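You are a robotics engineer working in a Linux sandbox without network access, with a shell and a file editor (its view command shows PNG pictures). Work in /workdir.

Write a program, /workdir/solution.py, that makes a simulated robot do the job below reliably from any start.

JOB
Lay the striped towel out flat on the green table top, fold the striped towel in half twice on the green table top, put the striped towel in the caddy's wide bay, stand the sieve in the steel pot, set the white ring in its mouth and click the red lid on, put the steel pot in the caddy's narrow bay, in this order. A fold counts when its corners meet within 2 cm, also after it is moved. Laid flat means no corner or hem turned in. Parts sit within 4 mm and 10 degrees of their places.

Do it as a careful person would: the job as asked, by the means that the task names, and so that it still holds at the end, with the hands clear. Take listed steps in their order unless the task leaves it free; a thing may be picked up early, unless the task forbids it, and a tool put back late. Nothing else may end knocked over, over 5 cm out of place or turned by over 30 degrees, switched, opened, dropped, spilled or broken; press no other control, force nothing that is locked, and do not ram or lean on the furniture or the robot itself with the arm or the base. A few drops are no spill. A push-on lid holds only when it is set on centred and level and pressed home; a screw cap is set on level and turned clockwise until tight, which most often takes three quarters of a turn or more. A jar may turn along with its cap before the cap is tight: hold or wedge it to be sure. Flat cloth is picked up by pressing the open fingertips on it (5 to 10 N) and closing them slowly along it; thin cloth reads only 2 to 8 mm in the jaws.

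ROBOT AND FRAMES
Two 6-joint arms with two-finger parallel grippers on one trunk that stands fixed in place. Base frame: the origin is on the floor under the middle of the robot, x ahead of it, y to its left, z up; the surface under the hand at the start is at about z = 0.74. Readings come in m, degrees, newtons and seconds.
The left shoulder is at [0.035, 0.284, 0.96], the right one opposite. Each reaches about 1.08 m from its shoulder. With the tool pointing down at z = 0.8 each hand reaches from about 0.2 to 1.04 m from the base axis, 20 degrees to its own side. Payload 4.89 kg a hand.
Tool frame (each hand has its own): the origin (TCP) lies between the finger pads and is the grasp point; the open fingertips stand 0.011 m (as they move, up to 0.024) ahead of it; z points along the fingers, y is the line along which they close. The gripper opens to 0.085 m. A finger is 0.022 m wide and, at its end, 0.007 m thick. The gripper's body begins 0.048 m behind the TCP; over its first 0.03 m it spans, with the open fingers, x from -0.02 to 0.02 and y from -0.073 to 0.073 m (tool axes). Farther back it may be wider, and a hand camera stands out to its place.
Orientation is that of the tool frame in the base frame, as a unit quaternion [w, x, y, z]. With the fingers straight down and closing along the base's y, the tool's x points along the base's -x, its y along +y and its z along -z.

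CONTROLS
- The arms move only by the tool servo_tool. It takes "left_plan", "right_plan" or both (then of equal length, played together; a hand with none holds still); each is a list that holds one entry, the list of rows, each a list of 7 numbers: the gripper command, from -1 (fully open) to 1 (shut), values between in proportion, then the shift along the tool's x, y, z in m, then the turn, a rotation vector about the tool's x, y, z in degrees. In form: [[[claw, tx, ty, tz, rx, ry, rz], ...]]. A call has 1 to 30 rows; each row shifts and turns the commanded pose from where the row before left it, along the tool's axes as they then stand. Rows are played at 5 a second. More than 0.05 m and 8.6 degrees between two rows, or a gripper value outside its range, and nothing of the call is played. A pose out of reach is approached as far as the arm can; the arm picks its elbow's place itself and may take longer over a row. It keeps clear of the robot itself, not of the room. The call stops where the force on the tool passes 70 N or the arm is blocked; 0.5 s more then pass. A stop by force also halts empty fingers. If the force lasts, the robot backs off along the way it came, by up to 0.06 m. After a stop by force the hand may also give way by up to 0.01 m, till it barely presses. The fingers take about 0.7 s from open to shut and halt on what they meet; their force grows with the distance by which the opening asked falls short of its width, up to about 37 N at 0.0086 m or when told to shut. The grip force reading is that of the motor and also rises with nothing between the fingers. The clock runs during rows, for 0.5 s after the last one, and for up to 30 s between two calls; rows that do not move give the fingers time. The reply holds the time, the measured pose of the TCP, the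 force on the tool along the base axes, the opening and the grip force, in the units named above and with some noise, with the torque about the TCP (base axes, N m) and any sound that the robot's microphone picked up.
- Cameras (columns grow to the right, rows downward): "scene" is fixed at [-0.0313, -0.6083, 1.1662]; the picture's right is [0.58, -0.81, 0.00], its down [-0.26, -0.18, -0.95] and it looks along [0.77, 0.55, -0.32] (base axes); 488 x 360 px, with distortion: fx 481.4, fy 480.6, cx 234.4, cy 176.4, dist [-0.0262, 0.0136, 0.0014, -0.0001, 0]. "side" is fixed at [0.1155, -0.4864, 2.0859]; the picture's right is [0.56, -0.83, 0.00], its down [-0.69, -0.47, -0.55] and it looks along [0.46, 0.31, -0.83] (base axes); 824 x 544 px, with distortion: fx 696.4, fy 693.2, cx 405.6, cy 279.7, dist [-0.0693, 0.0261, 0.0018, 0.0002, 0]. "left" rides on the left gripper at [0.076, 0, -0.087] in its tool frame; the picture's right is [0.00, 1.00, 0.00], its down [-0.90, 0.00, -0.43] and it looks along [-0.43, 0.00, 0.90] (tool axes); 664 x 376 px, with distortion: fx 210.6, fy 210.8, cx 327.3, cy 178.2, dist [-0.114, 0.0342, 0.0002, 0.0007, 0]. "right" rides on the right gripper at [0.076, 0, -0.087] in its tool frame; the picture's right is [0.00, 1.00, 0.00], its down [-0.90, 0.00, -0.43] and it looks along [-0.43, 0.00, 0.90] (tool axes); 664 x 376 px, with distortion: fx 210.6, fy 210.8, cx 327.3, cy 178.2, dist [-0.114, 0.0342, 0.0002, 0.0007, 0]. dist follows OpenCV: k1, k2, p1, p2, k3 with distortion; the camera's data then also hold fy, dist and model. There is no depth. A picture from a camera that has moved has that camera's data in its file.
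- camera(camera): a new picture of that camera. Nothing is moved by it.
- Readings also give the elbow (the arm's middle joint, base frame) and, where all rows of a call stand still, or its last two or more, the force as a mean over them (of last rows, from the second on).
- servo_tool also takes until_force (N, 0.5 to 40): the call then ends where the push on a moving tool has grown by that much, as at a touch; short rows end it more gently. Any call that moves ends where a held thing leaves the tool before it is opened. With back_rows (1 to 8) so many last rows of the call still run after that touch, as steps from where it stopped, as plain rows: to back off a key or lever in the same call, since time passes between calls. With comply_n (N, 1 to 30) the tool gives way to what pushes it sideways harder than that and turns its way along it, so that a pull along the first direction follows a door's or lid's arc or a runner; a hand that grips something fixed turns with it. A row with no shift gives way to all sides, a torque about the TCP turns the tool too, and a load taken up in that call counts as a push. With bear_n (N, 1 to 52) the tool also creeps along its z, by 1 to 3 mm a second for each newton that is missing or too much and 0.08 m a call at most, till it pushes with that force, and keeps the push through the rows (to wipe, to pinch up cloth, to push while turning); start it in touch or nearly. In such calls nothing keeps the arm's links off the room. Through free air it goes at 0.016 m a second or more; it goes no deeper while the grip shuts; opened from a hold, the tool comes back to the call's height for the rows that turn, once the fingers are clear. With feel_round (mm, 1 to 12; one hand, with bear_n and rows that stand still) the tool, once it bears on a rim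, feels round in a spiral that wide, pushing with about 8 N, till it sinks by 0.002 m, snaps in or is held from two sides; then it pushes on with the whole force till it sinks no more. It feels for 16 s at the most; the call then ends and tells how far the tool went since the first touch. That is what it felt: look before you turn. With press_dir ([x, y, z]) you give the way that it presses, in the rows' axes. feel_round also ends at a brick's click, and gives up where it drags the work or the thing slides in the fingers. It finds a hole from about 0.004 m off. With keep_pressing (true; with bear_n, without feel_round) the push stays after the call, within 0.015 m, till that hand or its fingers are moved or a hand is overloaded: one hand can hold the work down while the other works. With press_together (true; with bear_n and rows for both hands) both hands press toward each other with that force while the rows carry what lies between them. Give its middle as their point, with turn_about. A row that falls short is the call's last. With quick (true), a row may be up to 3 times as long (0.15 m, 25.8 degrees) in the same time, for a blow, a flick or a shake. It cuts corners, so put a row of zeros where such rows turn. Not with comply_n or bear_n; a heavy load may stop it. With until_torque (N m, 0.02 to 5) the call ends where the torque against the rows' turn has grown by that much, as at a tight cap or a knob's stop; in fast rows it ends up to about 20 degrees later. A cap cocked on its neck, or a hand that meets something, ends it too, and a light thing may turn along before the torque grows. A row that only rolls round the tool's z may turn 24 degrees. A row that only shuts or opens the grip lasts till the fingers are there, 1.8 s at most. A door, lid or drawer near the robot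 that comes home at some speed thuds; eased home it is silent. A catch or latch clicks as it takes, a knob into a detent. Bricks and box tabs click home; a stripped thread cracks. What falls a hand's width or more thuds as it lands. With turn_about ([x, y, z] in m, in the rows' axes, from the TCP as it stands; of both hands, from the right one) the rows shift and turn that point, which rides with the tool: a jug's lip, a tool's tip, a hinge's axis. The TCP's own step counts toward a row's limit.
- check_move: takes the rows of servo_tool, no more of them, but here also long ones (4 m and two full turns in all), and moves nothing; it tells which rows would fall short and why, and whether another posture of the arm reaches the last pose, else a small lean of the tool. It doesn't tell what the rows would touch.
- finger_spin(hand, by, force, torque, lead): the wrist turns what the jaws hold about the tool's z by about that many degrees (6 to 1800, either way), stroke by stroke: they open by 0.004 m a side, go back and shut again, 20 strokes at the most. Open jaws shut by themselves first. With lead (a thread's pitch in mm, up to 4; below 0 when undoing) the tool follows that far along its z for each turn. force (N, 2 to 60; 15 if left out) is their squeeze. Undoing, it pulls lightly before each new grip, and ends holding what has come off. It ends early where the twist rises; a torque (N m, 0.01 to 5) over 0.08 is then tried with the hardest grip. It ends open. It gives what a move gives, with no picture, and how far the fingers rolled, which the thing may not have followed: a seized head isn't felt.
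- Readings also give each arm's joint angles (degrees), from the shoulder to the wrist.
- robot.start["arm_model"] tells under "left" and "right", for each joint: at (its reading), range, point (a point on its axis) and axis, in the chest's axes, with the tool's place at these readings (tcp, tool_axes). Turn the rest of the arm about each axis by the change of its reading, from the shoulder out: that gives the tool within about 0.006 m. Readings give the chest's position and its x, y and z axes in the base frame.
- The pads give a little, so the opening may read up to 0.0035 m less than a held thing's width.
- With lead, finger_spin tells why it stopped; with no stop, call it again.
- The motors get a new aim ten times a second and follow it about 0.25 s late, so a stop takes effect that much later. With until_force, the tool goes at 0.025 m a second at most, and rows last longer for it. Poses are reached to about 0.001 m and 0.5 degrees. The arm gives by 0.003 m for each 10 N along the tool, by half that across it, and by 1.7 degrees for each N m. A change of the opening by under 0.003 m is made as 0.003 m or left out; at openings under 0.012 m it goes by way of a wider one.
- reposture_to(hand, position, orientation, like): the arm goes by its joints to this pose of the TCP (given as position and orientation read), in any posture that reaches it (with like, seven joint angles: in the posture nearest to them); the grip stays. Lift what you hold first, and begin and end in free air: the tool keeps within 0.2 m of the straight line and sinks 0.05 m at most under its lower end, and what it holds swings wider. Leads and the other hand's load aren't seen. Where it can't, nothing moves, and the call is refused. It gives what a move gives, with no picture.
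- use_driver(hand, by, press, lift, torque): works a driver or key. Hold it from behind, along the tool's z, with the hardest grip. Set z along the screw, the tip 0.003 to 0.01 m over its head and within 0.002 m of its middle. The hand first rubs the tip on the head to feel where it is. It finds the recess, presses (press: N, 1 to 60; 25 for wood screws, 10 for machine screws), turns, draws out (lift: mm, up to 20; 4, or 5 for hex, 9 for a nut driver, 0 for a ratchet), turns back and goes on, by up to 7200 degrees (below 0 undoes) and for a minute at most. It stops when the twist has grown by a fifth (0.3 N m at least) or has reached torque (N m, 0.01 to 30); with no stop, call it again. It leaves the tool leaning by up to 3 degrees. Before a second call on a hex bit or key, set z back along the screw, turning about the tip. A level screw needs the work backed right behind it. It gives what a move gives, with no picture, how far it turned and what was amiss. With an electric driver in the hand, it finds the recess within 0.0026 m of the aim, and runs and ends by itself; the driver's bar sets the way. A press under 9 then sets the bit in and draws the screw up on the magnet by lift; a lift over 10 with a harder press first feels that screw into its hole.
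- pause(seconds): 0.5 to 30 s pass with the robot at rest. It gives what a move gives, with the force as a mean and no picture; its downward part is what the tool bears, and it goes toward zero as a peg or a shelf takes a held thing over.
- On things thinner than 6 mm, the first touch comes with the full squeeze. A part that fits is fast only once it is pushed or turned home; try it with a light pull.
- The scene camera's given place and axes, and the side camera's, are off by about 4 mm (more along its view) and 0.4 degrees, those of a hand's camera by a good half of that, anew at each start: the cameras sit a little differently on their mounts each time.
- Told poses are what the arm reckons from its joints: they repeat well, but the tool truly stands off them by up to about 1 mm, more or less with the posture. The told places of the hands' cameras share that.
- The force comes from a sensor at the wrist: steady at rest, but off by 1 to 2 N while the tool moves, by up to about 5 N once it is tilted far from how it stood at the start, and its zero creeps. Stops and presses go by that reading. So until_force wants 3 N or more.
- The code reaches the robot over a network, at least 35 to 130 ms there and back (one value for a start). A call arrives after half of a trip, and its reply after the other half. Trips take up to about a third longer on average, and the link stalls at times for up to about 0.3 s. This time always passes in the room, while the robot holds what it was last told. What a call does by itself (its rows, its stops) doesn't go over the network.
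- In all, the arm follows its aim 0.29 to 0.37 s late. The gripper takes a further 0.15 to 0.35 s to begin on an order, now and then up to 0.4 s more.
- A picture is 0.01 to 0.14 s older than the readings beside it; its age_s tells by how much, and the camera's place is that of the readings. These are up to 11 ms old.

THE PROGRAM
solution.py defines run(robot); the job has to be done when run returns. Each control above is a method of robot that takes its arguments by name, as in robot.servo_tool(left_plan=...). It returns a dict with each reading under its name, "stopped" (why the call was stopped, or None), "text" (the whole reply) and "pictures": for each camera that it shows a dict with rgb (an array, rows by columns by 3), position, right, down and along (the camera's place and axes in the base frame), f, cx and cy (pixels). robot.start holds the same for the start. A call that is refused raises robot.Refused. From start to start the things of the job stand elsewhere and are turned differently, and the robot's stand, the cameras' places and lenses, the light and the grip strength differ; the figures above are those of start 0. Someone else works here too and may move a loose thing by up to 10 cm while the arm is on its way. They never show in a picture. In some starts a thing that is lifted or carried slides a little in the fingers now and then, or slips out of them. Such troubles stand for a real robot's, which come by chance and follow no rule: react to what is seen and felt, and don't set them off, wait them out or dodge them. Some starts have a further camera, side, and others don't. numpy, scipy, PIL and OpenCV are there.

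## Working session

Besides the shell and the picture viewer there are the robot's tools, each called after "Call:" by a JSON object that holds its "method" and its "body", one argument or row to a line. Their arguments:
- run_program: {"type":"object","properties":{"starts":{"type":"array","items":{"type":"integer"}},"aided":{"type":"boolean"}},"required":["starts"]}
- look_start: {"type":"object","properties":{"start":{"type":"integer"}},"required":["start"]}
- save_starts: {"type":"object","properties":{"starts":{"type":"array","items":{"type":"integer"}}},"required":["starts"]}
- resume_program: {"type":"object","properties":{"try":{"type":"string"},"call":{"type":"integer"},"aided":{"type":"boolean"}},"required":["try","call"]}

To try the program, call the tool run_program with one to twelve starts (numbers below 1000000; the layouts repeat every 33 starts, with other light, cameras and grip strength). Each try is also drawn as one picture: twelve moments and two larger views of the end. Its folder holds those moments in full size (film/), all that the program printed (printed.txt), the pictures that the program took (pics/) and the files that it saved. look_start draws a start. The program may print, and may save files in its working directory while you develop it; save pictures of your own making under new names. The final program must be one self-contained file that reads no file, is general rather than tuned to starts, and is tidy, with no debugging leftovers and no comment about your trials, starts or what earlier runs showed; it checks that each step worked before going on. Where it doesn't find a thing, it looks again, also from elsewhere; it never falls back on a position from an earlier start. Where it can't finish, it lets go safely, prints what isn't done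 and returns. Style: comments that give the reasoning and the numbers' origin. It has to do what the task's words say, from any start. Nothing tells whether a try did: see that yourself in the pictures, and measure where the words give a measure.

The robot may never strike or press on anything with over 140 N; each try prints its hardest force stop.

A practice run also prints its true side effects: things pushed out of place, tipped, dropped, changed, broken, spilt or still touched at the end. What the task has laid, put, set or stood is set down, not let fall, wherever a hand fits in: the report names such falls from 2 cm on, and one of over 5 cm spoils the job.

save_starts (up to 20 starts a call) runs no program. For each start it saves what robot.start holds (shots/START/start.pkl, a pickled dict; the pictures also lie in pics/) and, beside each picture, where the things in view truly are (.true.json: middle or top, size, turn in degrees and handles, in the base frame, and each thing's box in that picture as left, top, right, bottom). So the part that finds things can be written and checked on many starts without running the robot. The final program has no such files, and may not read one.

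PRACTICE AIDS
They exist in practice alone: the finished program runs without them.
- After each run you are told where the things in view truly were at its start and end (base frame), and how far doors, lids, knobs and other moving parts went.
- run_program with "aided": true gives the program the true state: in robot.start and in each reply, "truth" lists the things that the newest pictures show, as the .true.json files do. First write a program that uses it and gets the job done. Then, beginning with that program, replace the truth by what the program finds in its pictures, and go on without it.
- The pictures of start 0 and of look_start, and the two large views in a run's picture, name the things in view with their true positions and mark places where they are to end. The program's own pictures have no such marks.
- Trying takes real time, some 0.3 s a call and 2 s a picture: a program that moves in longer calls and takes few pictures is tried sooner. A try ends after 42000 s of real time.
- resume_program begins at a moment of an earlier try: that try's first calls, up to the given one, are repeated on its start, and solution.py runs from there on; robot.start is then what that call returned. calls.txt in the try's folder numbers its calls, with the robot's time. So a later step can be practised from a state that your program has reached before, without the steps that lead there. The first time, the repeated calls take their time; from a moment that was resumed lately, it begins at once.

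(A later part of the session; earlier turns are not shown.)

Call:
{"method": "run_program", "body": {
  "starts": [8,13,15,18,19,20,21,23,24,25,27,28],
  "aided": true
}}

```text
start 8: the program ran to its end; ended at 192 s after 132 calls; force stops 0; side effects: none; picture: runs/058_start8/film.png
truly, at the start (base frame, m): striped towel middle [0.906, 0.265, 0.762], its own corners [[0.793, 0.222, 0.748], [0.867, 0.274, 0.741], [1.016, 0.344, 0.741], [0.959, 0.185, 0.741]], 21% lying open; green table top top [0.875, 0.2, 0.74], turned -90.0 degrees; caddy's wide bay top [0.905, -0.163, 0.745], turned -90.0 degrees; steel pot middle [0.716, -0.07, 0.768], turned 35.0 degrees; brass sieve middle [0.636, -0.21, 0.764], turned 130.0 degrees; splash ring middle [0.728, -0.31, 0.747], turned -75.0 degrees; washer lid middle [0.632, -0.324, 0.75], turned -34.0 degrees; caddy's narrow bay top [0.905, -0.29, 0.745], turned -90.0 degrees
truly, at the end (base frame, m): striped towel middle [0.906, 0.265, 0.762], its own corners [[0.793, 0.222, 0.748], [0.867, 0.274, 0.741], [1.016, 0.344, 0.741], [0.959, 0.185, 0.741]], 21% lying open; green table top top [0.875, 0.2, 0.74], turned -90.0 degrees; caddy's wide bay top [0.905, -0.163, 0.745], turned -90.0 degrees; steel pot middle [0.905, -0.289, 0.773], turned 36.0 degrees; brass sieve middle [0.904, -0.289, 0.773], turned 76.0 degrees; splash ring middle [0.905, -0.289, 0.802], turned 81.0 degrees; washer lid middle [0.905, -0.289, 0.802], turned -37.0 degrees; caddy's narrow bay top [0.905, -0.29, 0.745], turned -90.0 degrees; wooden caddy middle [0.905, -0.2, 0.756], turned -90.0 degrees; folded yellow t-shirt middle [0.808, 0.598, 0.77], turned -89.0 degrees; folded yellow t-shirt middle [0.803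, 0.602, 0.75], turned -91.0 degrees; door lever middle [0.489, 0.822, 1.021], turned to -0.0 degrees (shut 0.0, open 40.0)
truly, parts that move: door lever turns from 0 (shut) to 40 (open) degrees: -0 at the start, -0 to -0 on the way, -0 at the end

start 13: the program ran to its end; ended at 222 s after 151 calls; force stops 0; side effects: none; picture: runs/058_start13/film.png
truly, at the start (base frame, m): striped towel middle [0.903, 0.219, 0.758], its own corners [[0.786, 0.175, 0.768], [0.857, 0.221, 0.741], [1.005, 0.267, 0.748], [0.89, 0.316, 0.741]], 24% lying open; green table top top [0.875, 0.15, 0.74], turned -90.0 degrees; caddy's wide bay top [0.905, -0.213, 0.745], turned -90.0 degrees; steel pot middle [0.733, -0.17, 0.768], turned 85.0 degrees; brass sieve middle [0.722, -0.25, 0.764], turned -172.0 degrees; splash ring middle [0.646, -0.184, 0.747], turned -39.0 degrees; washer lid middle [0.682, -0.362, 0.75], turned -2.0 degrees; caddy's narrow bay top [0.905, -0.34, 0.745], turned -90.0 degrees; wooden caddy middle [0.905, -0.25, 0.756], turned -90.0 degrees
truly, at the end (base frame, m): striped towel middle [0.903, 0.219, 0.758], its own corners [[0.786, 0.175, 0.768], [0.857, 0.221, 0.741], [1.005, 0.267, 0.748], [0.89, 0.316, 0.741]], 24% lying open; green table top top [0.875, 0.15, 0.74], turned -90.0 degrees; caddy's wide bay top [0.905, -0.212, 0.745], turned -90.0 degrees; steel pot middle [0.903, -0.34, 0.773], turned 81.0 degrees; brass sieve middle [0.902, -0.34, 0.773], turned -166.0 degrees; splash ring middle [0.903, -0.34, 0.802], turned -102.0 degrees; washer lid middle [0.903, -0.34, 0.802], turned -22.0 degrees; caddy's narrow bay top [0.905, -0.34, 0.745], turned -90.0 degrees; wooden caddy middle [0.905, -0.25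, 0.756], turned -90.0 degrees; folded yellow t-shirt middle [0.808, 0.548, 0.77], turned -89.0 degrees; folded yellow t-shirt middle [0.803, 0.552, 0.75], turned -91.0 degrees; door lever middle [0.489, 0.772, 1.021], turned to -0.0 degrees (shut 0.0, open 40.0)
truly, parts that move: door lever turns from 0 (shut) to 40 (open) degrees: -0 at the start, -0 to -0 on the way, -0 at the end

start 15: the program ran to its end; ended at 156 s after 101 calls; force stops 0; side effects: none; picture: runs/058_start15/film.png
truly, at the start (base frame, m): striped towel middle [0.906, 0.158, 0.758], its own corners [[0.771, 0.143, 0.773], [0.868, 0.166, 0.741], [1.013, 0.236, 0.741], [0.919, 0.059, 0.741]], 25% lying open; green table top top [0.875, 0.15, 0.74], turned -90.0 degrees; caddy's wide bay top [0.905, -0.213, 0.745], turned -90.0 degrees; steel pot middle [0.682, -0.151, 0.768], turned 83.0 degrees; brass sieve middle [0.717, -0.22, 0.764], turned -166.0 degrees; splash ring middle [0.708, -0.293, 0.747], turned -40.0 degrees; washer lid middle [0.681, -0.392, 0.75], turned -157.0 degrees; caddy's narrow bay top [0.905, -0.34, 0.745], turned -90.0 degrees; wooden caddy middle [0.905, -0.25, 0.756], turned -90.0 degrees
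truly, at the end (base frame, m): striped towel middle [0.906, 0.158, 0.758], its own corners [[0.771, 0.143, 0.773], [0.868, 0.166, 0.741], [1.013, 0.236, 0.741], [0.919, 0.059, 0.741]], 25% lying open; green table top top [0.875, 0.15, 0.74], turned -90.0 degrees; caddy's wide bay top [0.905, -0.213, 0.745], turned -90.0 degrees; steel pot middle [0.904, -0.341, 0.773], turned 85.0 degrees; brass sieve middle [0.903, -0.342, 0.773], turned 68.0 degrees; splash ring middle [0.904, -0.341, 0.802], turned -64.0 degrees; washer lid middle [0.904, -0.341, 0.802], turned -159.0 degrees; caddy's narrow bay top [0.905, -0.34, 0.745], turned -90.0 degrees; wooden caddy middle [0.905, -0.25, 0.756], turned -90.0 degrees; folded yellow t-shirt middle [0.808, 0.548, 0.77], turned -89.0 degrees; folded yellow t-shirt middle [0.803, 0.552, 0.75], turned -91.0 degrees

start 18: the program ran to its end; ended at 116 s after 84 calls; force stops 0; side effects: none; picture: runs/058_start18/film.png
truly, at the start (base frame, m): striped towel middle [0.898, 0.148, 0.761], its own corners [[0.793, 0.101, 0.756], [0.859, 0.155, 0.741], [0.994, 0.243, 0.741], [0.903, 0.234, 0.741]], 21% lying open; green table top top [0.925, 0.15, 0.74], turned -90.0 degrees; caddy's wide bay top [0.955, -0.213, 0.745], turned -90.0 degrees; steel pot middle [0.766, -0.176, 0.768], turned -94.0 degrees; brass sieve middle [0.723, -0.299, 0.764], turned -86.0 degrees; splash ring middle [0.698, -0.17, 0.747], turned 175.0 degrees; washer lid middle [0.721, -0.372, 0.75], turned -142.0 degrees; caddy's narrow bay top [0.955, -0.34, 0.745], turned -90.0 degrees
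truly, at the end (base frame, m): striped towel middle [0.898, 0.148, 0.761], its own corners [[0.793, 0.101, 0.756], [0.859, 0.155, 0.741], [0.994, 0.243, 0.741], [0.903, 0.234, 0.741]], 21% lying open; caddy's wide bay top [0.955, -0.213, 0.745], turned -90.0 degrees; steel pot middle [0.953, -0.342, 0.773], turned -93.0 degrees; brass sieve middle [0.953, -0.342, 0.773], turned -83.0 degrees; splash ring middle [0.953, -0.341, 0.802], turned -109.0 degrees; washer lid middle [0.953, -0.342, 0.802], turned -142.0 degrees; caddy's narrow bay top [0.955, -0.34, 0.745], turned -90.0 degrees; wooden caddy middle [0.955, -0.25, 0.756], turned -90.0 degrees; door lever middle [0.539, 0.772, 1.021], turned to -0.0 degrees (shut 0.0, open 40.0); folded yellow t-shirt middle [0.858, 0.548, 0.77], turned -89.0 degrees; folded yellow t-shirt middle [0.853, 0.552, 0.75], turned -91.0 degrees
truly, parts that move: door lever turns from 0 (shut) to 40 (open) degrees: -0 at the start, -0 to -0 on the way, -0 at the end

start 19: the program ran to its end; ended at 193 s after 125 calls; force stops 0; side effects: none; picture: runs/058_start19/film.png
truly, at the start (base frame, m): striped towel middle [0.912, 0.129, 0.76], its own corners [[0.805, 0.078, 0.76], [0.864, 0.156, 0.741], [1.026, 0.214, 0.741], [0.962, 0.033, 0.741]], 23% lying open; caddy's wide bay top [0.955, -0.213, 0.745], turned -90.0 degrees; steel pot middle [0.73, -0.152, 0.768], turned 56.0 degrees; brass sieve middle [0.706, -0.263, 0.764], turned -107.0 degrees; splash ring middle [0.771, -0.26, 0.747], turned 179.0 degrees; washer lid middle [0.735, -0.356, 0.75], turned -16.0 degrees; caddy's narrow bay top [0.955, -0.34, 0.745], turned -90.0 degrees
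truly, at the end (base frame, m): striped towel middle [0.912, 0.129, 0.76], its own corners [[0.805, 0.078, 0.76], [0.864, 0.156, 0.741], [1.026, 0.214, 0.741], [0.962, 0.033, 0.741]], 23% lying open; green table top top [0.925, 0.15, 0.74], turned -90.0 degrees; caddy's wide bay top [0.955, -0.213, 0.745], turned -90.0 degrees; steel pot middle [0.898, -0.243, 0.77], turned 6.0 degrees; brass sieve middle [0.898, -0.231, 0.765], turned 178.0 degrees; splash ring middle [0.896, -0.213, 0.771], turned -169.0 degrees; washer lid middle [0.896, -0.214, 0.772], turned 1.0 degrees; caddy's narrow bay top [0.955, -0.34, 0.745], turned -90.0 degrees; door lever middle [0.539, 0.772, 1.021], turned to -0.0 degrees (shut 0.0, open 40.0); folded yellow t-shirt middle [0.858, 0.548, 0.77], turned -89.0 degrees; folded yellow t-shirt middle [0.853, 0.552, 0.75], turned -91.0 degrees
truly, parts that move: door lever turns from 0 (shut) to 40 (open) degrees: -0 at the start, -0 to -0 on the way, -0 at the end

start 20: the program ran to its end; ended at 161 s after 122 calls; force stops 0; side effects: none; picture: runs/058_start20/film.png
truly, at the start (base frame, m): striped towel middle [0.941, 0.215, 0.761], its own corners [[0.826, 0.185, 0.758], [0.906, 0.213, 0.741], [1.053, 0.289, 0.741], [0.925, 0.3, 0.741]], 23% lying open; green table top top [0.875, 0.15, 0.74], turned -90.0 degrees; caddy's wide bay top [0.905, -0.213, 0.745], turned -90.0 degrees; steel pot middle [0.714, -0.12, 0.768], turned 45.0 degrees; brass sieve middle [0.715, -0.279, 0.764], turned -159.0 degrees; splash ring middle [0.705, -0.203, 0.747], turned -54.0 degrees; washer lid middle [0.65, -0.368, 0.75], turned 74.0 degrees; caddy's narrow bay top [0.905, -0.34, 0.745], turned -90.0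 degrees
truly, at the end (base frame, m): striped towel middle [0.941, 0.215, 0.761], its own corners [[0.826, 0.185, 0.758], [0.906, 0.213, 0.741], [1.053, 0.289, 0.741], [0.925, 0.3, 0.741]], 23% lying open; green table top top [0.875, 0.15, 0.74], turned -90.0 degrees; caddy's wide bay top [0.905, -0.213, 0.745], turned -90.0 degrees; steel pot middle [0.903, -0.34, 0.773], turned 46.0 degrees; brass sieve middle [0.902, -0.339, 0.773], turned 129.0 degrees; splash ring middle [0.903, -0.34, 0.802], turned -111.0 degrees; washer lid middle [0.903, -0.34, 0.802], turned 73.0 degrees; caddy's narrow bay top [0.905, -0.34, 0.745], turned -90.0 degrees; wooden caddy middle [0.905, -0.25, 0.756], turned -90.0 degrees; folded yellow t-shirt middle [0.808, 0.548, 0.77], turned -89.0 degrees; folded yellow t-shirt middle [0.803, 0.552, 0.75], turned -91.0 degrees; door lever middle [0.489, 0.772, 1.021], turned to -0.0 degrees (shut 0.0, open 40.0)
truly, parts that move: door lever turns from 0 (shut) to 40 (open) degrees: -0 at the start, -0 to -0 on the way, -0 at the end

start 21: the program ran to its end; ended at 207 s after 140 calls; force stops 0; side effects: none; picture: runs/058_start21/film.png
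truly, at the start (base frame, m): striped towel middle [0.858, 0.152, 0.761], its own corners [[0.752, 0.105, 0.766], [0.814, 0.167, 0.741], [0.984, 0.227, 0.741], [0.87, 0.058, 0.741]], 22% lying open; green table top top [0.875, 0.15, 0.74], turned -90.0 degrees; caddy's wide bay top [0.905, -0.213, 0.745], turned -90.0 degrees; steel pot middle [0.723, -0.163, 0.768], turned 33.0 degrees; brass sieve middle [0.649, -0.128, 0.764], turned -121.0 degrees; splash ring middle [0.668, -0.246, 0.747], turned 4.0 degrees; washer lid middle [0.719, -0.36, 0.75], turned -111.0 degrees; caddy's narrow bay top [0.905, -0.34, 0.745], turned -90.0 degrees; folded yellow t-shirt middle [0.808, 0.548, 0.77], turned -89.0 degrees; folded yellow t-shirt middle [0.803, 0.552, 0.75], turned -91.0 degrees; wooden caddy middle [0.905, -0.25, 0.756], turned -90.0 degrees
truly, at the end (base frame, m): striped towel middle [0.858, 0.152, 0.761], its own corners [[0.752, 0.105, 0.766], [0.814, 0.167, 0.741], [0.984, 0.227, 0.741], [0.87, 0.058, 0.741]], 22% lying open; green table top top [0.875, 0.15, 0.74], turned -90.0 degrees; caddy's wide bay top [0.905, -0.213, 0.745], turned -90.0 degrees; steel pot middle [0.723, -0.163, 0.768], turned 29.0 degrees; brass sieve middle [0.724, -0.164, 0.768], turned -122.0 degrees; splash ring middle [0.723, -0.163, 0.797], turned 13.0 degrees; washer lid middle [0.736, -0.239, 0.75], turned 178.0 degrees; caddy's narrow bay top [0.905, -0.34, 0.745], turned -90.0 degrees; wooden caddy middle [0.905, -0.25, 0.756], turned -90.0 degrees; folded yellow t-shirt middle [0.808, 0.548, 0.77], turned -89.0 degrees; folded yellow t-shirt middle [0.803, 0.552, 0.75], turned -91.0 degrees; door lever middle [0.489, 0.772, 1.021], turned to -0.0 degrees (shut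 0.0, open 40.0)
truly, parts that move: door lever turns from 0 (shut) to 40 (open) degrees: -0 at the start, -0 to -0 on the way, -0 at the end

start 23: the program ran to its end; ended at 193 s after 137 calls; force stops 0; side effects: none; picture: runs/058_start23/film.png
truly, at the start (base frame, m): striped towel middle [0.906, 0.158, 0.758], its own corners [[0.771, 0.143, 0.773], [0.868, 0.166, 0.741], [1.013, 0.236, 0.741], [0.919, 0.059, 0.741]], 25% lying open; green table top top [0.875, 0.15, 0.74], turned -90.0 degrees; caddy's wide bay top [0.905, -0.213, 0.745], turned -90.0 degrees; steel pot middle [0.729, -0.135, 0.768], turned 160.0 degrees; brass sieve middle [0.645, -0.119, 0.764], turned 64.0 degrees; splash ring middle [0.666, -0.21, 0.747], turned -167.0 degrees; washer lid middle [0.71, -0.356, 0.75], turned -158.0 degrees; caddy's narrow bay top [0.905, -0.34, 0.745], turned -90.0 degrees; wooden caddy middle [0.905, -0.25, 0.756], turned -90.0 degrees
truly, at the end (base frame, m): striped towel middle [0.906, 0.158, 0.758], its own corners [[0.771, 0.143, 0.773], [0.868, 0.166, 0.741], [1.013, 0.236, 0.741], [0.919, 0.059, 0.741]], 25% lying open; green table top top [0.875, 0.15, 0.74], turned -90.0 degrees; caddy's wide bay top [0.905, -0.213, 0.745], turned -90.0 degrees; steel pot middle [0.904, -0.341, 0.773], turned 155.0 degrees; brass sieve middle [0.903, -0.341, 0.773], turned 60.0 degrees; splash ring middle [0.905, -0.341, 0.802], turned -168.0 degrees; washer lid middle [0.904, -0.341, 0.802], turned -159.0 degrees; caddy's narrow bay top [0.905, -0.34, 0.745], turned -90.0 degrees; wooden caddy middle [0.905, -0.25, 0.756], turned -90.0 degrees; folded yellow t-shirt middle [0.808, 0.548, 0.77], turned -89.0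 degrees; folded yellow t-shirt middle [0.803, 0.552, 0.75], turned -91.0 degrees; door lever middle [0.489, 0.772, 1.021], turned to -0.0 degrees (shut 0.0, open 40.0)
truly, parts that move: door lever turns from 0 (shut) to 40 (open) degrees: -0 at the start, -0 to -0 on the way, -0 at the end

start 24: the program ran to its end; ended at 149 s after 104 calls; force stops 0; side effects: none; picture: runs/058_start24/film.png
truly, at the start (base frame, m): striped towel middle [0.906, 0.158, 0.758], its own corners [[0.771, 0.143, 0.773], [0.868, 0.166, 0.741], [1.013, 0.237, 0.741], [0.919, 0.06, 0.741]], 25% lying open; green table top top [0.875, 0.15, 0.74], turned -90.0 degrees; caddy's wide bay top [0.905, -0.213, 0.745], turned -90.0 degrees; steel pot middle [0.714, -0.18, 0.768], turned 10.0 degrees; brass sieve middle [0.649, -0.138, 0.764], turned 173.0 degrees; splash ring middle [0.658, -0.284, 0.747], turned 116.0 degrees; washer lid middle [0.689, -0.372, 0.75], turned 121.0 degrees; caddy's narrow bay top [0.905, -0.34, 0.745], turned -90.0 degrees; wooden caddy middle [0.905, -0.25, 0.756], turned -90.0 degrees
truly, at the end (base frame, m): striped towel middle [0.906, 0.158, 0.758], its own corners [[0.771, 0.143, 0.773], [0.868, 0.166, 0.741], [1.013, 0.237, 0.741], [0.919, 0.06, 0.741]], 25% lying open; green table top top [0.875, 0.15, 0.74], turned -90.0 degrees; caddy's wide bay top [0.905, -0.212, 0.745], turned -90.0 degrees; steel pot middle [0.905, -0.337, 0.773], turned 4.0 degrees; brass sieve middle [0.904, -0.337, 0.773], turned 165.0 degrees; splash ring middle [0.905, -0.337, 0.802], turned 111.0 degrees; washer lid middle [0.905, -0.337, 0.802], turned 68.0 degrees; caddy's narrow bay top [0.905, -0.34, 0.745], turned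 -90.0 degrees; wooden caddy middle [0.905, -0.25, 0.756], turned -90.0 degrees; folded yellow t-shirt middle [0.808, 0.548, 0.77], turned -89.0 degrees; folded yellow t-shirt middle [0.803, 0.552, 0.75], turned -91.0 degrees; door lever middle [0.489, 0.772, 1.021], turned to -0.0 degrees (shut 0.0, open 40.0)
truly, parts that move: door lever turns from 0 (shut) to 40 (open) degrees: -0 at the start, -0 to -0 on the way, -0 at the end

start 25: the program ran to its end; ended at 149 s after 97 calls; force stops 0; side effects: none; picture: runs/058_start25/film.png
truly, at the start (base frame, m): striped towel middle [0.846, 0.164, 0.759], its own corners [[0.732, 0.126, 0.742], [0.803, 0.188, 0.741], [0.953, 0.232, 0.741], [0.885, 0.073, 0.741]], 22% lying open; green table top top [0.875, 0.15, 0.74], turned -90.0 degrees; caddy's wide bay top [0.905, -0.213, 0.745], turned -90.0 degrees; steel pot middle [0.682, -0.126, 0.768], turned 142.0 degrees; brass sieve middle [0.685, -0.313, 0.764], turned -77.0 degrees; splash ring middle [0.708, -0.212, 0.747], turned -25.0 degrees; washer lid middle [0.687, -0.384, 0.75], turned -95.0 degrees; caddy's narrow bay top [0.905, -0.34, 0.745], turned -90.0 degrees
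truly, at the end (base frame, m): striped towel middle [0.846, 0.164, 0.759], its own corners [[0.732, 0.126, 0.742], [0.803, 0.188, 0.741], [0.953, 0.232, 0.741], [0.885, 0.073, 0.741]], 22% lying open; green table top top [0.875, 0.15, 0.74], turned -90.0 degrees; caddy's wide bay top [0.905, -0.213, 0.745], turned -90.0 degrees; steel pot middle [0.904, -0.342, 0.773], turned 145.0 degrees; brass sieve middle [0.905, -0.343, 0.773], turned -94.0 degrees; splash ring middle [0.904, -0.342, 0.802], turned -102.0 degrees; washer lid middle [0.904, -0.342, 0.802], turned -123.0 degrees; caddy's narrow bay top [0.905, -0.34, 0.745], turned -90.0 degrees; wooden caddy middle [0.905, -0.25, 0.756], turned -90.0 degrees; folded yellow t-shirt middle [0.808, 0.548, 0.77], turned -89.0 degrees; folded yellow t-shirt middle [0.803, 0.552, 0.75], turned -91.0 degrees; door lever middle [0.489, 0.772, 1.021], turned to -0.0 degrees (shut 0.0, open 40.0)
truly, parts that move: door lever turns from 0 (shut) to 40 (open) degrees: -0 at the start, -0 to -0 on the way, -0 at the end

start 27: the program ran to its end; ended at 171 s after 130 calls; force stops 0; side effects: none; picture: runs/058_start27/film.png
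truly, at the start (base frame, m): striped towel middle [0.862, 0.21, 0.762], its own corners [[0.755, 0.163, 0.746], [0.822, 0.217, 0.741], [0.987, 0.282, 0.741], [0.909, 0.157, 0.761]], 19% lying open; green table top top [0.875, 0.15, 0.74], turned -90.0 degrees; caddy's wide bay top [0.905, -0.213, 0.745], turned -90.0 degrees; steel pot middle [0.715, -0.146, 0.768], turned 163.0 degrees; brass sieve middle [0.635, -0.184, 0.764], turned 153.0 degrees; splash ring middle [0.714, -0.22, 0.747], turned 173.0 degrees; washer lid middle [0.682, -0.379, 0.75], turned -115.0 degrees; caddy's narrow bay top [0.905, -0.34, 0.745], turned -90.0 degrees
truly, at the end (base frame, m): striped towel middle [0.862, 0.21, 0.762], its own corners [[0.755, 0.163, 0.746], [0.822, 0.217, 0.741], [0.987, 0.282, 0.741], [0.909, 0.157, 0.761]], 19% lying open; green table top top [0.875, 0.15, 0.74], turned -90.0 degrees; caddy's wide bay top [0.905, -0.212, 0.745], turned -90.0 degrees; steel pot middle [0.905, -0.341, 0.773], turned 162.0 degrees; brass sieve middle [0.906, -0.341, 0.773], turned 123.0 degrees; splash ring middle [0.905, -0.341, 0.802], turned 51.0 degrees; washer lid middle [0.905, -0.341, 0.802], turned -118.0 degrees; caddy's narrow bay top [0.905, -0.34, 0.745], turned -90.0 degrees; wooden caddy middle [0.905, -0.25, 0.756], turned -90.0 degrees; folded yellow t-shirt middle [0.808, 0.548, 0.77], turned -89.0 degrees; folded yellow t-shirt middle [0.803, 0.552, 0.75], turned -91.0 degrees; door lever middle [0.489, 0.772, 1.021], turned to -0.0 degrees (shut 0.0, open 40.0)
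truly, parts that move: door lever turns from 0 (shut) to 40 (open) degrees: -0 at the start, -0 to -0 on the way, -0 at the end

start 28: the program ran to its end; ended at 130 s after 94 calls; force stops 0; side effects: none; picture: runs/058_start28/film.png
truly, at the start (base frame, m): striped towel middle [0.872, 0.18, 0.757], its own corners [[0.736, 0.118, 0.768], [0.823, 0.153, 0.741], [0.957, 0.261, 0.741], [0.924, 0.194, 0.752]], 25% lying open; green table top top [0.875, 0.15, 0.74], turned -90.0 degrees; caddy's wide bay top [0.905, -0.213, 0.745], turned -90.0 degrees; steel pot middle [0.729, -0.184, 0.768], turned 172.0 degrees; brass sieve middle [0.653, -0.191, 0.764], turned -65.0 degrees; splash ring middle [0.66, -0.266, 0.747], turned -22.0 degrees; washer lid middle [0.68, -0.353, 0.75], turned -73.0 degrees; caddy's narrow bay top [0.905, -0.34, 0.745], turned -90.0 degrees; wooden caddy middle [0.905, -0.25, 0.756], turned -90.0 degrees
truly, at the end (base frame, m): striped towel middle [0.872, 0.18, 0.757], its own corners [[0.736, 0.118, 0.768], [0.823, 0.153, 0.741], [0.957, 0.261, 0.741], [0.924, 0.194, 0.752]], 25% lying open; green table top top [0.875, 0.15, 0.74], turned -90.0 degrees; caddy's wide bay top [0.905, -0.213, 0.745], turned -90.0 degrees; steel pot middle [0.903, -0.341, 0.773], turned 171.0 degrees; brass sieve middle [0.902, -0.343, 0.773], turned 71.0 degrees; splash ring middle [0.902, -0.341, 0.802], turned -17.0 degrees; washer lid middle [0.903, -0.341, 0.802], turned -75.0 degrees; caddy's narrow bay top [0.905, -0.34, 0.745], turned -90.0 degrees; wooden caddy middle [0.905, -0.25, 0.756], turned -90.0 degrees; folded yellow t-shirt middle [0.808, 0.548, 0.77], turned -89.0 degrees; folded yellow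 t-shirt middle [0.803, 0.552, 0.75], turned -91.0 degrees; door lever middle [0.489, 0.772, 1.021], turned to -0.0 degrees (shut 0.0, open 40.0)
truly, parts that move: door lever turns from 0 (shut) to 40 (open) degrees: -0 at the start, -0 to -0 on the way, -0 at the end
```

```bash
cd /workdir; cp dev/final_055.py solution.py; cat > dev/ps2.sh <<'E'
for d in runs/$1_start*; do echo "== ${d#runs/} $(head -1 $d/log.txt)"; grep -E '^(gap|proud|knob|floor|DROP|DONE|TROUBLE|stray)|heard|held thing' $d/log.txt | sed 's/.*DROPPING/dropping/; s/ | r .*heard/ heard/; s/^\[.*heard/heard/; s/.*the held thing.*/LOST/' | cut -c1-70 | tr '\n' ';'; echo; done
E
bash dev/ps2.sh 058
```

```text
== 058_start13 {'bay': [-0.07, 0.06], 'drops': {'pot': [1, 0.95]}}
stray [0.8207, -0.2035] [307] 0.0168;stray [0.8273, -0.1909] [1054] 0.0184;stray [0.8334, -0.1859] [669] 0.0201;stray [0.8307, -0.1883] [853] 0.0195;LOST;knob 0.0;gap sieve 0.0059;knob 0.9776;gap ring 0.0057;gap felt ring -0.0019;proud ring 0.0002;gap lid 0.0008;heard: snap;DROP pot ([0.901, -0.342, 0.773], 0);floor -0.0049;DONE;
== 058_start15 {'drops': {'sieve': [2, 0.4], 'ring': [1, 0.2]}}
DROP sieve ([0.68, -0.151, 0.768], 0);knob 0.8352;dropping ring heard: thud;DROP ring ([0.725, -0.182, 0.747], 0);proud ring -0.0081;gap ring -0.0003;proud ring -0.0002;gap lid 0.0086;gap felt lid -0.0032;heard: snap;floor 0.0002;DONE;
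== 058_start18 {'drops': {}}
gap sieve 0.0061;knob 0.6832;gap ring 0.0032;proud ring 0.0006;gap lid 0.0007;heard: snap;proud lid 0.0;floor 0.0002;DONE;
== 058_start19 {'drops': {'ring': [1, 0.95], 'pot': [1, 0.7]}}
gap sieve 0.0068;knob 0.8256;dropping ring heard: thud;DROP ring ([0.724, -0.227, 0.747], 0);proud ring -0.0077;gap ring 0.0056;gap felt ring -0.0002;proud ring -0.0001;gap lid 0.0081;gap felt lid 0.0006;heard: snap;DROP pot ([0.898, -0.243, 0.77], 87);TROUBLE the lid wasn't found standing on the table;
== 058_start20 {'drops': {'sieve': [1, 0.2], 'lid': [1, 0.3]}}
DROP sieve ([0.714, -0.269, 0.764], 0);knob 0.0;gap sieve 0.0056;knob 0.96;gap ring -0.0002;proud ring -0.0005;dropping lid heard: thud;DROP lid ([0.639, -0.363, 0.75], 0);proud ring -0.0006;gap lid 0.0007;heard: snap;proud lid -0.001;floor -0.0006;DONE;
== 058_start21 {'drops': {'lid': [1, 0.9], 'pot': [1, 0.85]}}
gap sieve 0.006;knob 0.7984;gap ring 0.0051;gap felt ring -0.0005;proud ring 0.0001;dropping lid heard: thud;DROP lid ([0.736, -0.239, 0.75], 0);proud ring 0.0001;proud ring 0.0002;proud ring 0.0;proud ring 0.0001;proud ring 0.0;TROUBLE the lid isn't seated;
== 058_start23 {'bay': [-0.1, 0.02], 'drops': {'lid': [1, 0.15]}}
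stray [0.8002, -0.2372] [710] 0.0218;stray [0.8002, -0.2355] [1086] 0.0199;gap sieve 0.0062;knob 1.0;gap ring 0.0057;gap felt ring -0.0012;proud ring -0.0008;DROP lid ([0.68, -0.306, 0.75], 0);proud ring -0.0008;gap lid 0.0089;gap felt lid 0.0008;heard: snap;floor -0.0002;DONE;
== 058_start24 {'drops': {'ring': [2, 0.5], 'lid': [1, 0.1]}}
gap sieve 0.0065;knob 0.9184;DROP ring ([0.715, -0.18, 0.797], 0);proud ring 0.0011;DROP lid ([0.697, -0.371, 0.75], 0);proud ring 0.001;gap lid 0.0168;gap felt lid 0.0083;gap felt lid 0.0014;heard: snap;floor 0.0001;DONE;
== 058_start25 {'drops': {'ring': [2, 0.3], 'pot': [1, 0.1]}}
gap sieve 0.006;knob 0.7824;DROP ring ([0.682, -0.127, 0.797], 0);proud ring -0.0002;gap lid 0.0172;gap felt lid 0.0089;gap felt lid 0.0009;heard: snap;proud lid -0.0009;DROP pot ([0.684, -0.128, 0.768], 0);floor -0.0001;DONE;
== 058_start27 {'drops': {'ring': [1, 0.1], 'lid': [2, 0.5]}}
gap sieve 0.0065;knob 0.8944;DROP ring ([0.708, -0.226, 0.747], 0);proud ring -0.009;gap ring 0.0;proud ring -0.0011;DROP lid ([0.716, -0.147, 0.798], 0);heard: snap;proud lid -0.0016;floor -0.0002;DONE;
== 058_start28 {'bay': 0, 'drops': {'lid': [2, 0.6]}}
LOST;gap sieve 0.0061;knob 0.856;gap ring 0.0052;gap felt ring -0.0015;proud ring -0.0002;DROP lid ([0.73, -0.184, 0.798], 0);heard: snap;proud lid -0.0008;floor 0.0;DONE;
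== 058_start8 {'bay': [-0.03, -0.09], 'drops': {'ring': [2, 0.5]}}
LOST;gap sieve 0.0062;knob 0.928;LOST;proud ring -0.0081;dropping ring heard: thud;DROP ring ([0.726, -0.183, 0.747], 0);proud ring -0.0081;gap ring -0.0001;proud ring -0.0001;gap lid 0.0001;heard: snap;floor 0.0;DONE;
```

```bash
cd /workdir; awk '/DROPPING lid/{f=1} f' runs/058_start21/log.txt | grep -v "cam right" | cut -c1-190 | sed -n 14,48p; for r in 13 28 8; do echo == $r; grep -B3 "held thing left" runs/058_start$r/log.txt | cut -c1-190; done
```

```text
[66] t=105.6 +0.9 1 rows  | r [0.7221, -0.1666, 0.8273] e=[-0.1, 0.1, 0.0] F=[0.2, -0.2, 3.6] w=0.032
proud ring 0.0001
[67] t=106.5 +0.9 1 rows  | r [0.7224, -0.1669, 0.8664] e=[0.2, -0.2, -0.8] F=[0.3, 0.4, 0.6] w=0.032
[68] t=108.2 +1.7 4 rows {'quick': True} | r [0.7195, -0.4362, 0.8529] e=[0.7, -0.2, -1.1] F=[0.2, -0.2, 0.8] w=0.032
[70] t=110.7 +2.5 8 rows {'quick': True} | r [0.756, -0.2199, 0.9718] e=[0.0, 0.1, -1.2] F=[0.1, -0.2, 0.5] w=0.0851
[72] t=113.1 +2.4 6 rows {'quick': True} | r [0.7353, -0.3156, 0.8534] e=[0.1, -0.1, -0.6] F=[0.0, 0.2, 0.9] w=0.0851
centre lid [0.7337, -0.2401] 0.0268 1.0 0.0
   PART lid err mm [-0.8, 0.4]
[74] t=117.3 +4.2 15 rows  | r [0.7352, -0.2384, 0.7873] e=[-0.0, 0.2, -0.8] F=[0.3, 0.1, 0.6] w=0.071
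[75] t=118.7 +1.4 1 rows {'until_force': 4} | r [0.7352, -0.2389, 0.7807] e=[-0.0, -0.3, 13.8] F=[0.4, 0.0, 0.8] w=0.0691 !! stopped in row 1 (right hand): the force on the tool changed by a
[76] t=119.6 +0.9 1 rows  | r [0.7351, -0.2389, 0.7808] e=[-0.1, 0.0, 0.1] F=[-0.0, 0.2, 0.5] w=0.0659
[77] t=121.0 +1.4 3 rows  | r [0.7351, -0.239, 0.8506] e=[-0.1, -0.1, 0.6] F=[0.3, -0.1, 0.0] w=0.0666
[78] t=122.9 +1.9 5 rows {'quick': True} | r [0.7998, -0.1672, 0.8966] e=[-0.9, 0.5, -0.4] F=[0.0, -0.2, 0.5] w=0.0659
[80] t=124.2 +1.3 2 rows {'quick': True} | r [0.7978, -0.1661, 0.8976] e=[-0.2, 0.2, 0.6] F=[0.4, 0.1, 0.5] w=0.0666
centre ring [0.7229, -0.1651] 0.0239 1.0 0.0001
   PART ring err mm [-0.6, 0.4]
[82] t=126.5 +2.3 7 rows  | r [0.721, -0.1632, 0.8392] e=[-0.4, 0.4, 0.0] F=[0.4, 0.1, 0.7] w=0.0323
[83] t=128.1 +1.6 1 rows {'until_force': 4} | r [0.7208, -0.163, 0.8274] e=[-0.6, 0.6, 4.3] F=[0.2, -0.1, 2.0] w=0.0323 !! stopped in row 1 (right hand): the force on the tool changed by as 
[84] t=130.1 +2.0 6 rows {'bear_n': 8} | r [0.7209, -0.1629, 0.8274] e=[0.1, 0.1, 0.0] F=[-0.9, -0.4, 6.9] w=0.0323
[85] t=131.0 +0.9 1 rows  | r [0.7209, -0.1629, 0.8274] e=[0.0, 0.0, 0.0] F=[0.0, -0.1, 3.9] w=0.0323
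proud ring 0.0002
[86] t=131.9 +0.9 1 rows  | r [0.7211, -0.1639, 0.8667] e=[-0.3, -0.3, -0.5] F=[0.1, -0.1, 0.4] w=0.0323
[87] t=133.9 +2.0 6 rows {'quick': True} | r [0.7357, -0.3153, 0.8538] e=[0.5, -0.7, -0.2] F=[0.2, 0.1, 0.4] w=0.0323
centre lid [0.7339, -0.2402] 0.0268 1.0 0.0
   PART lid err mm [-0.6, 0.3]
[89] t=138.0 +4.1 15 rows  | r [0.736, -0.2393, 0.7875] e=[0.6, -0.6, -0.6] F=[0.6, 0.1, 0.9] w=0.0704
[90] t=139.0 +1.0 1 rows  | r [0.7351, -0.2386, 0.7883] e=[0.2, -0.5, -0.3] F=[0.7, -0.2, 1.0] w=0.0704
[91] t=140.4 +1.4 1 rows {'until_force': 4} | r [0.7358, -0.2389, 0.7805] e=[0.9, -0.8, 14.1] F=[0.0, -0.1, 0.9] w=0.0704 !! stopped in row 1 (right hand): the force on the tool changed by a
[92] t=141.7 +1.3 1 rows  | r [0.7357, -0.2389, 0.7807] e=[-0.1, 0.0, 0.2] F=[0.3, -0.2, 1.0] w=0.0666
[93] t=143.0 +1.3 3 rows  | r [0.7349, -0.2392, 0.8506] e=[-0.9, -0.3, 0.6] F=[0.2, 0.4, 0.3] w=0.0666
[94] t=144.9 +1.9 5 rows {'quick': True} | r [0.7994, -0.1674, 0.8972] e=[-1.3, -0.1, 0.2] F=[-0.2, -0.2, 0.5] w=0.0666
[96] t=146.2 +1.3 2 rows {'quick': True} | r [0.7982, -0.1661, 0.8972] e=[-0.4, 0.4, 0.2] F=[0.1, 0.0, 0.8] w=0.0666
centre ring [0.7231, -0.1647] 0.0238 1.0 0.0001
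   PART ring err mm [-0.5, 0.7]
[98] t=148.5 +2.3 7 rows  | r [0.7208, -0.163, 0.8392] e=[-0.7, 0.3, 0.0] F=[0.6, 0.1, 0.8] w=0.0323
== 13
[44] t=67.5 +1.0 1 rows  | r [0.7176, 0.11, 0.8195] e=[0.5, -0.4, -1.0] F=[-0.3, -0.3, 0.4] w=0.028
[45] t=68.8 +1.3 1 rows {'until_force': 4} | r [0.7176, 0.1101, 0.8067] e=[0.5, -0.3, -0.3] F=[-0.4, 0.4, 0.5] w=0.028
[46] t=70.3 +1.5 3 rows  | r [0.7176, 0.1101, 0.8068] e=[0.5, -0.3, -0.2] F=[-0.3, 0.1, 0.6] w=0.0116
[47] t=72.2 +1.9 28 rows {'quick': False} | r [0.7198, 0.0848, 0.881] e=[-11.9, 177.5, -8.0] F=[-0.2, 0.3, 0.1] w=0.0 !! stopped in row 7 (right hand): the held thing left the tool; the comm
== 28
[10] t=11.0 +3.1 10 rows  | r [0.654, -0.1934, 0.8202] e=[0.2, 0.4, 0.2] F=[0.3, -0.2, 0.6] w=0.0285
[11] t=12.3 +1.3 1 rows {'until_force': 4} | r [0.6541, -0.1935, 0.8066] e=[0.3, 0.3, 0.8] F=[0.3, -0.5, 0.2] w=0.0285
[12] t=14.2 +1.9 3 rows  | r [0.6542, -0.1935, 0.8066] e=[0.4, 0.3, 0.8] F=[0.1, -0.3, 0.3] w=0.0117
[13] t=15.5 +1.3 8 rows  | r [0.6682, -0.274, 0.8904] e=[-12.8, 78.0, 40.4] F=[-0.2, -0.4, -0.7] w=0.0 !! stopped in row 5 (right hand): the held thing left the tool; the commanded pose is n
== 8
[10] t=12.4 +3.5 7 rows  | r [0.6358, -0.211, 0.8198] e=[0.4, 0.1, -0.2] F=[0.0, 0.6, 0.7] w=0.0279
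[11] t=13.8 +1.4 1 rows {'until_force': 4} | r [0.636, -0.2109, 0.8063] e=[0.6, 0.2, 0.1] F=[0.1, 0.0, 0.0] w=0.0279
[12] t=15.7 +1.9 3 rows  | r [0.6359, -0.2109, 0.8062] e=[0.5, 0.2, 0.0] F=[0.0, 0.1, 0.0] w=0.0121
[13] t=17.7 +2.0 10 rows  | r [0.7758, -0.2582, 0.8896] e=[-97.2, 32.8, 39.6] F=[-0.7, -0.2, -0.6] w=0.0 !! stopped in row 6 (right hand): the held thing left the tool; the commanded pose is
--
[41] t=61.8 +4.0 14 rows  | r [0.7276, -0.3087, 0.7831] e=[-0.4, 0.5, 0.9] F=[0.1, -0.2, 0.1] w=0.0645
[42] t=63.1 +1.3 1 rows {'until_force': 4} | r [0.7274, -0.3088, 0.769] e=[-0.6, 0.4, 1.3] F=[-0.4, -0.6, 0.4] w=0.0645
[43] t=65.8 +2.7 3 rows  | r [0.7274, -0.3087, 0.7691] e=[-0.6, 0.5, 1.4] F=[-0.2, -0.5, 0.6] w=0.0473
[44] t=69.3 +3.5 16 rows {'quick': False} | r [0.7165, -0.1654, 0.8882] e=[1.5, -21.2, -0.8] F=[0.3, 0.4, -0.2] w=0.0011 !! stopped in row 14 (right hand): the held thing left the tool; the 
```

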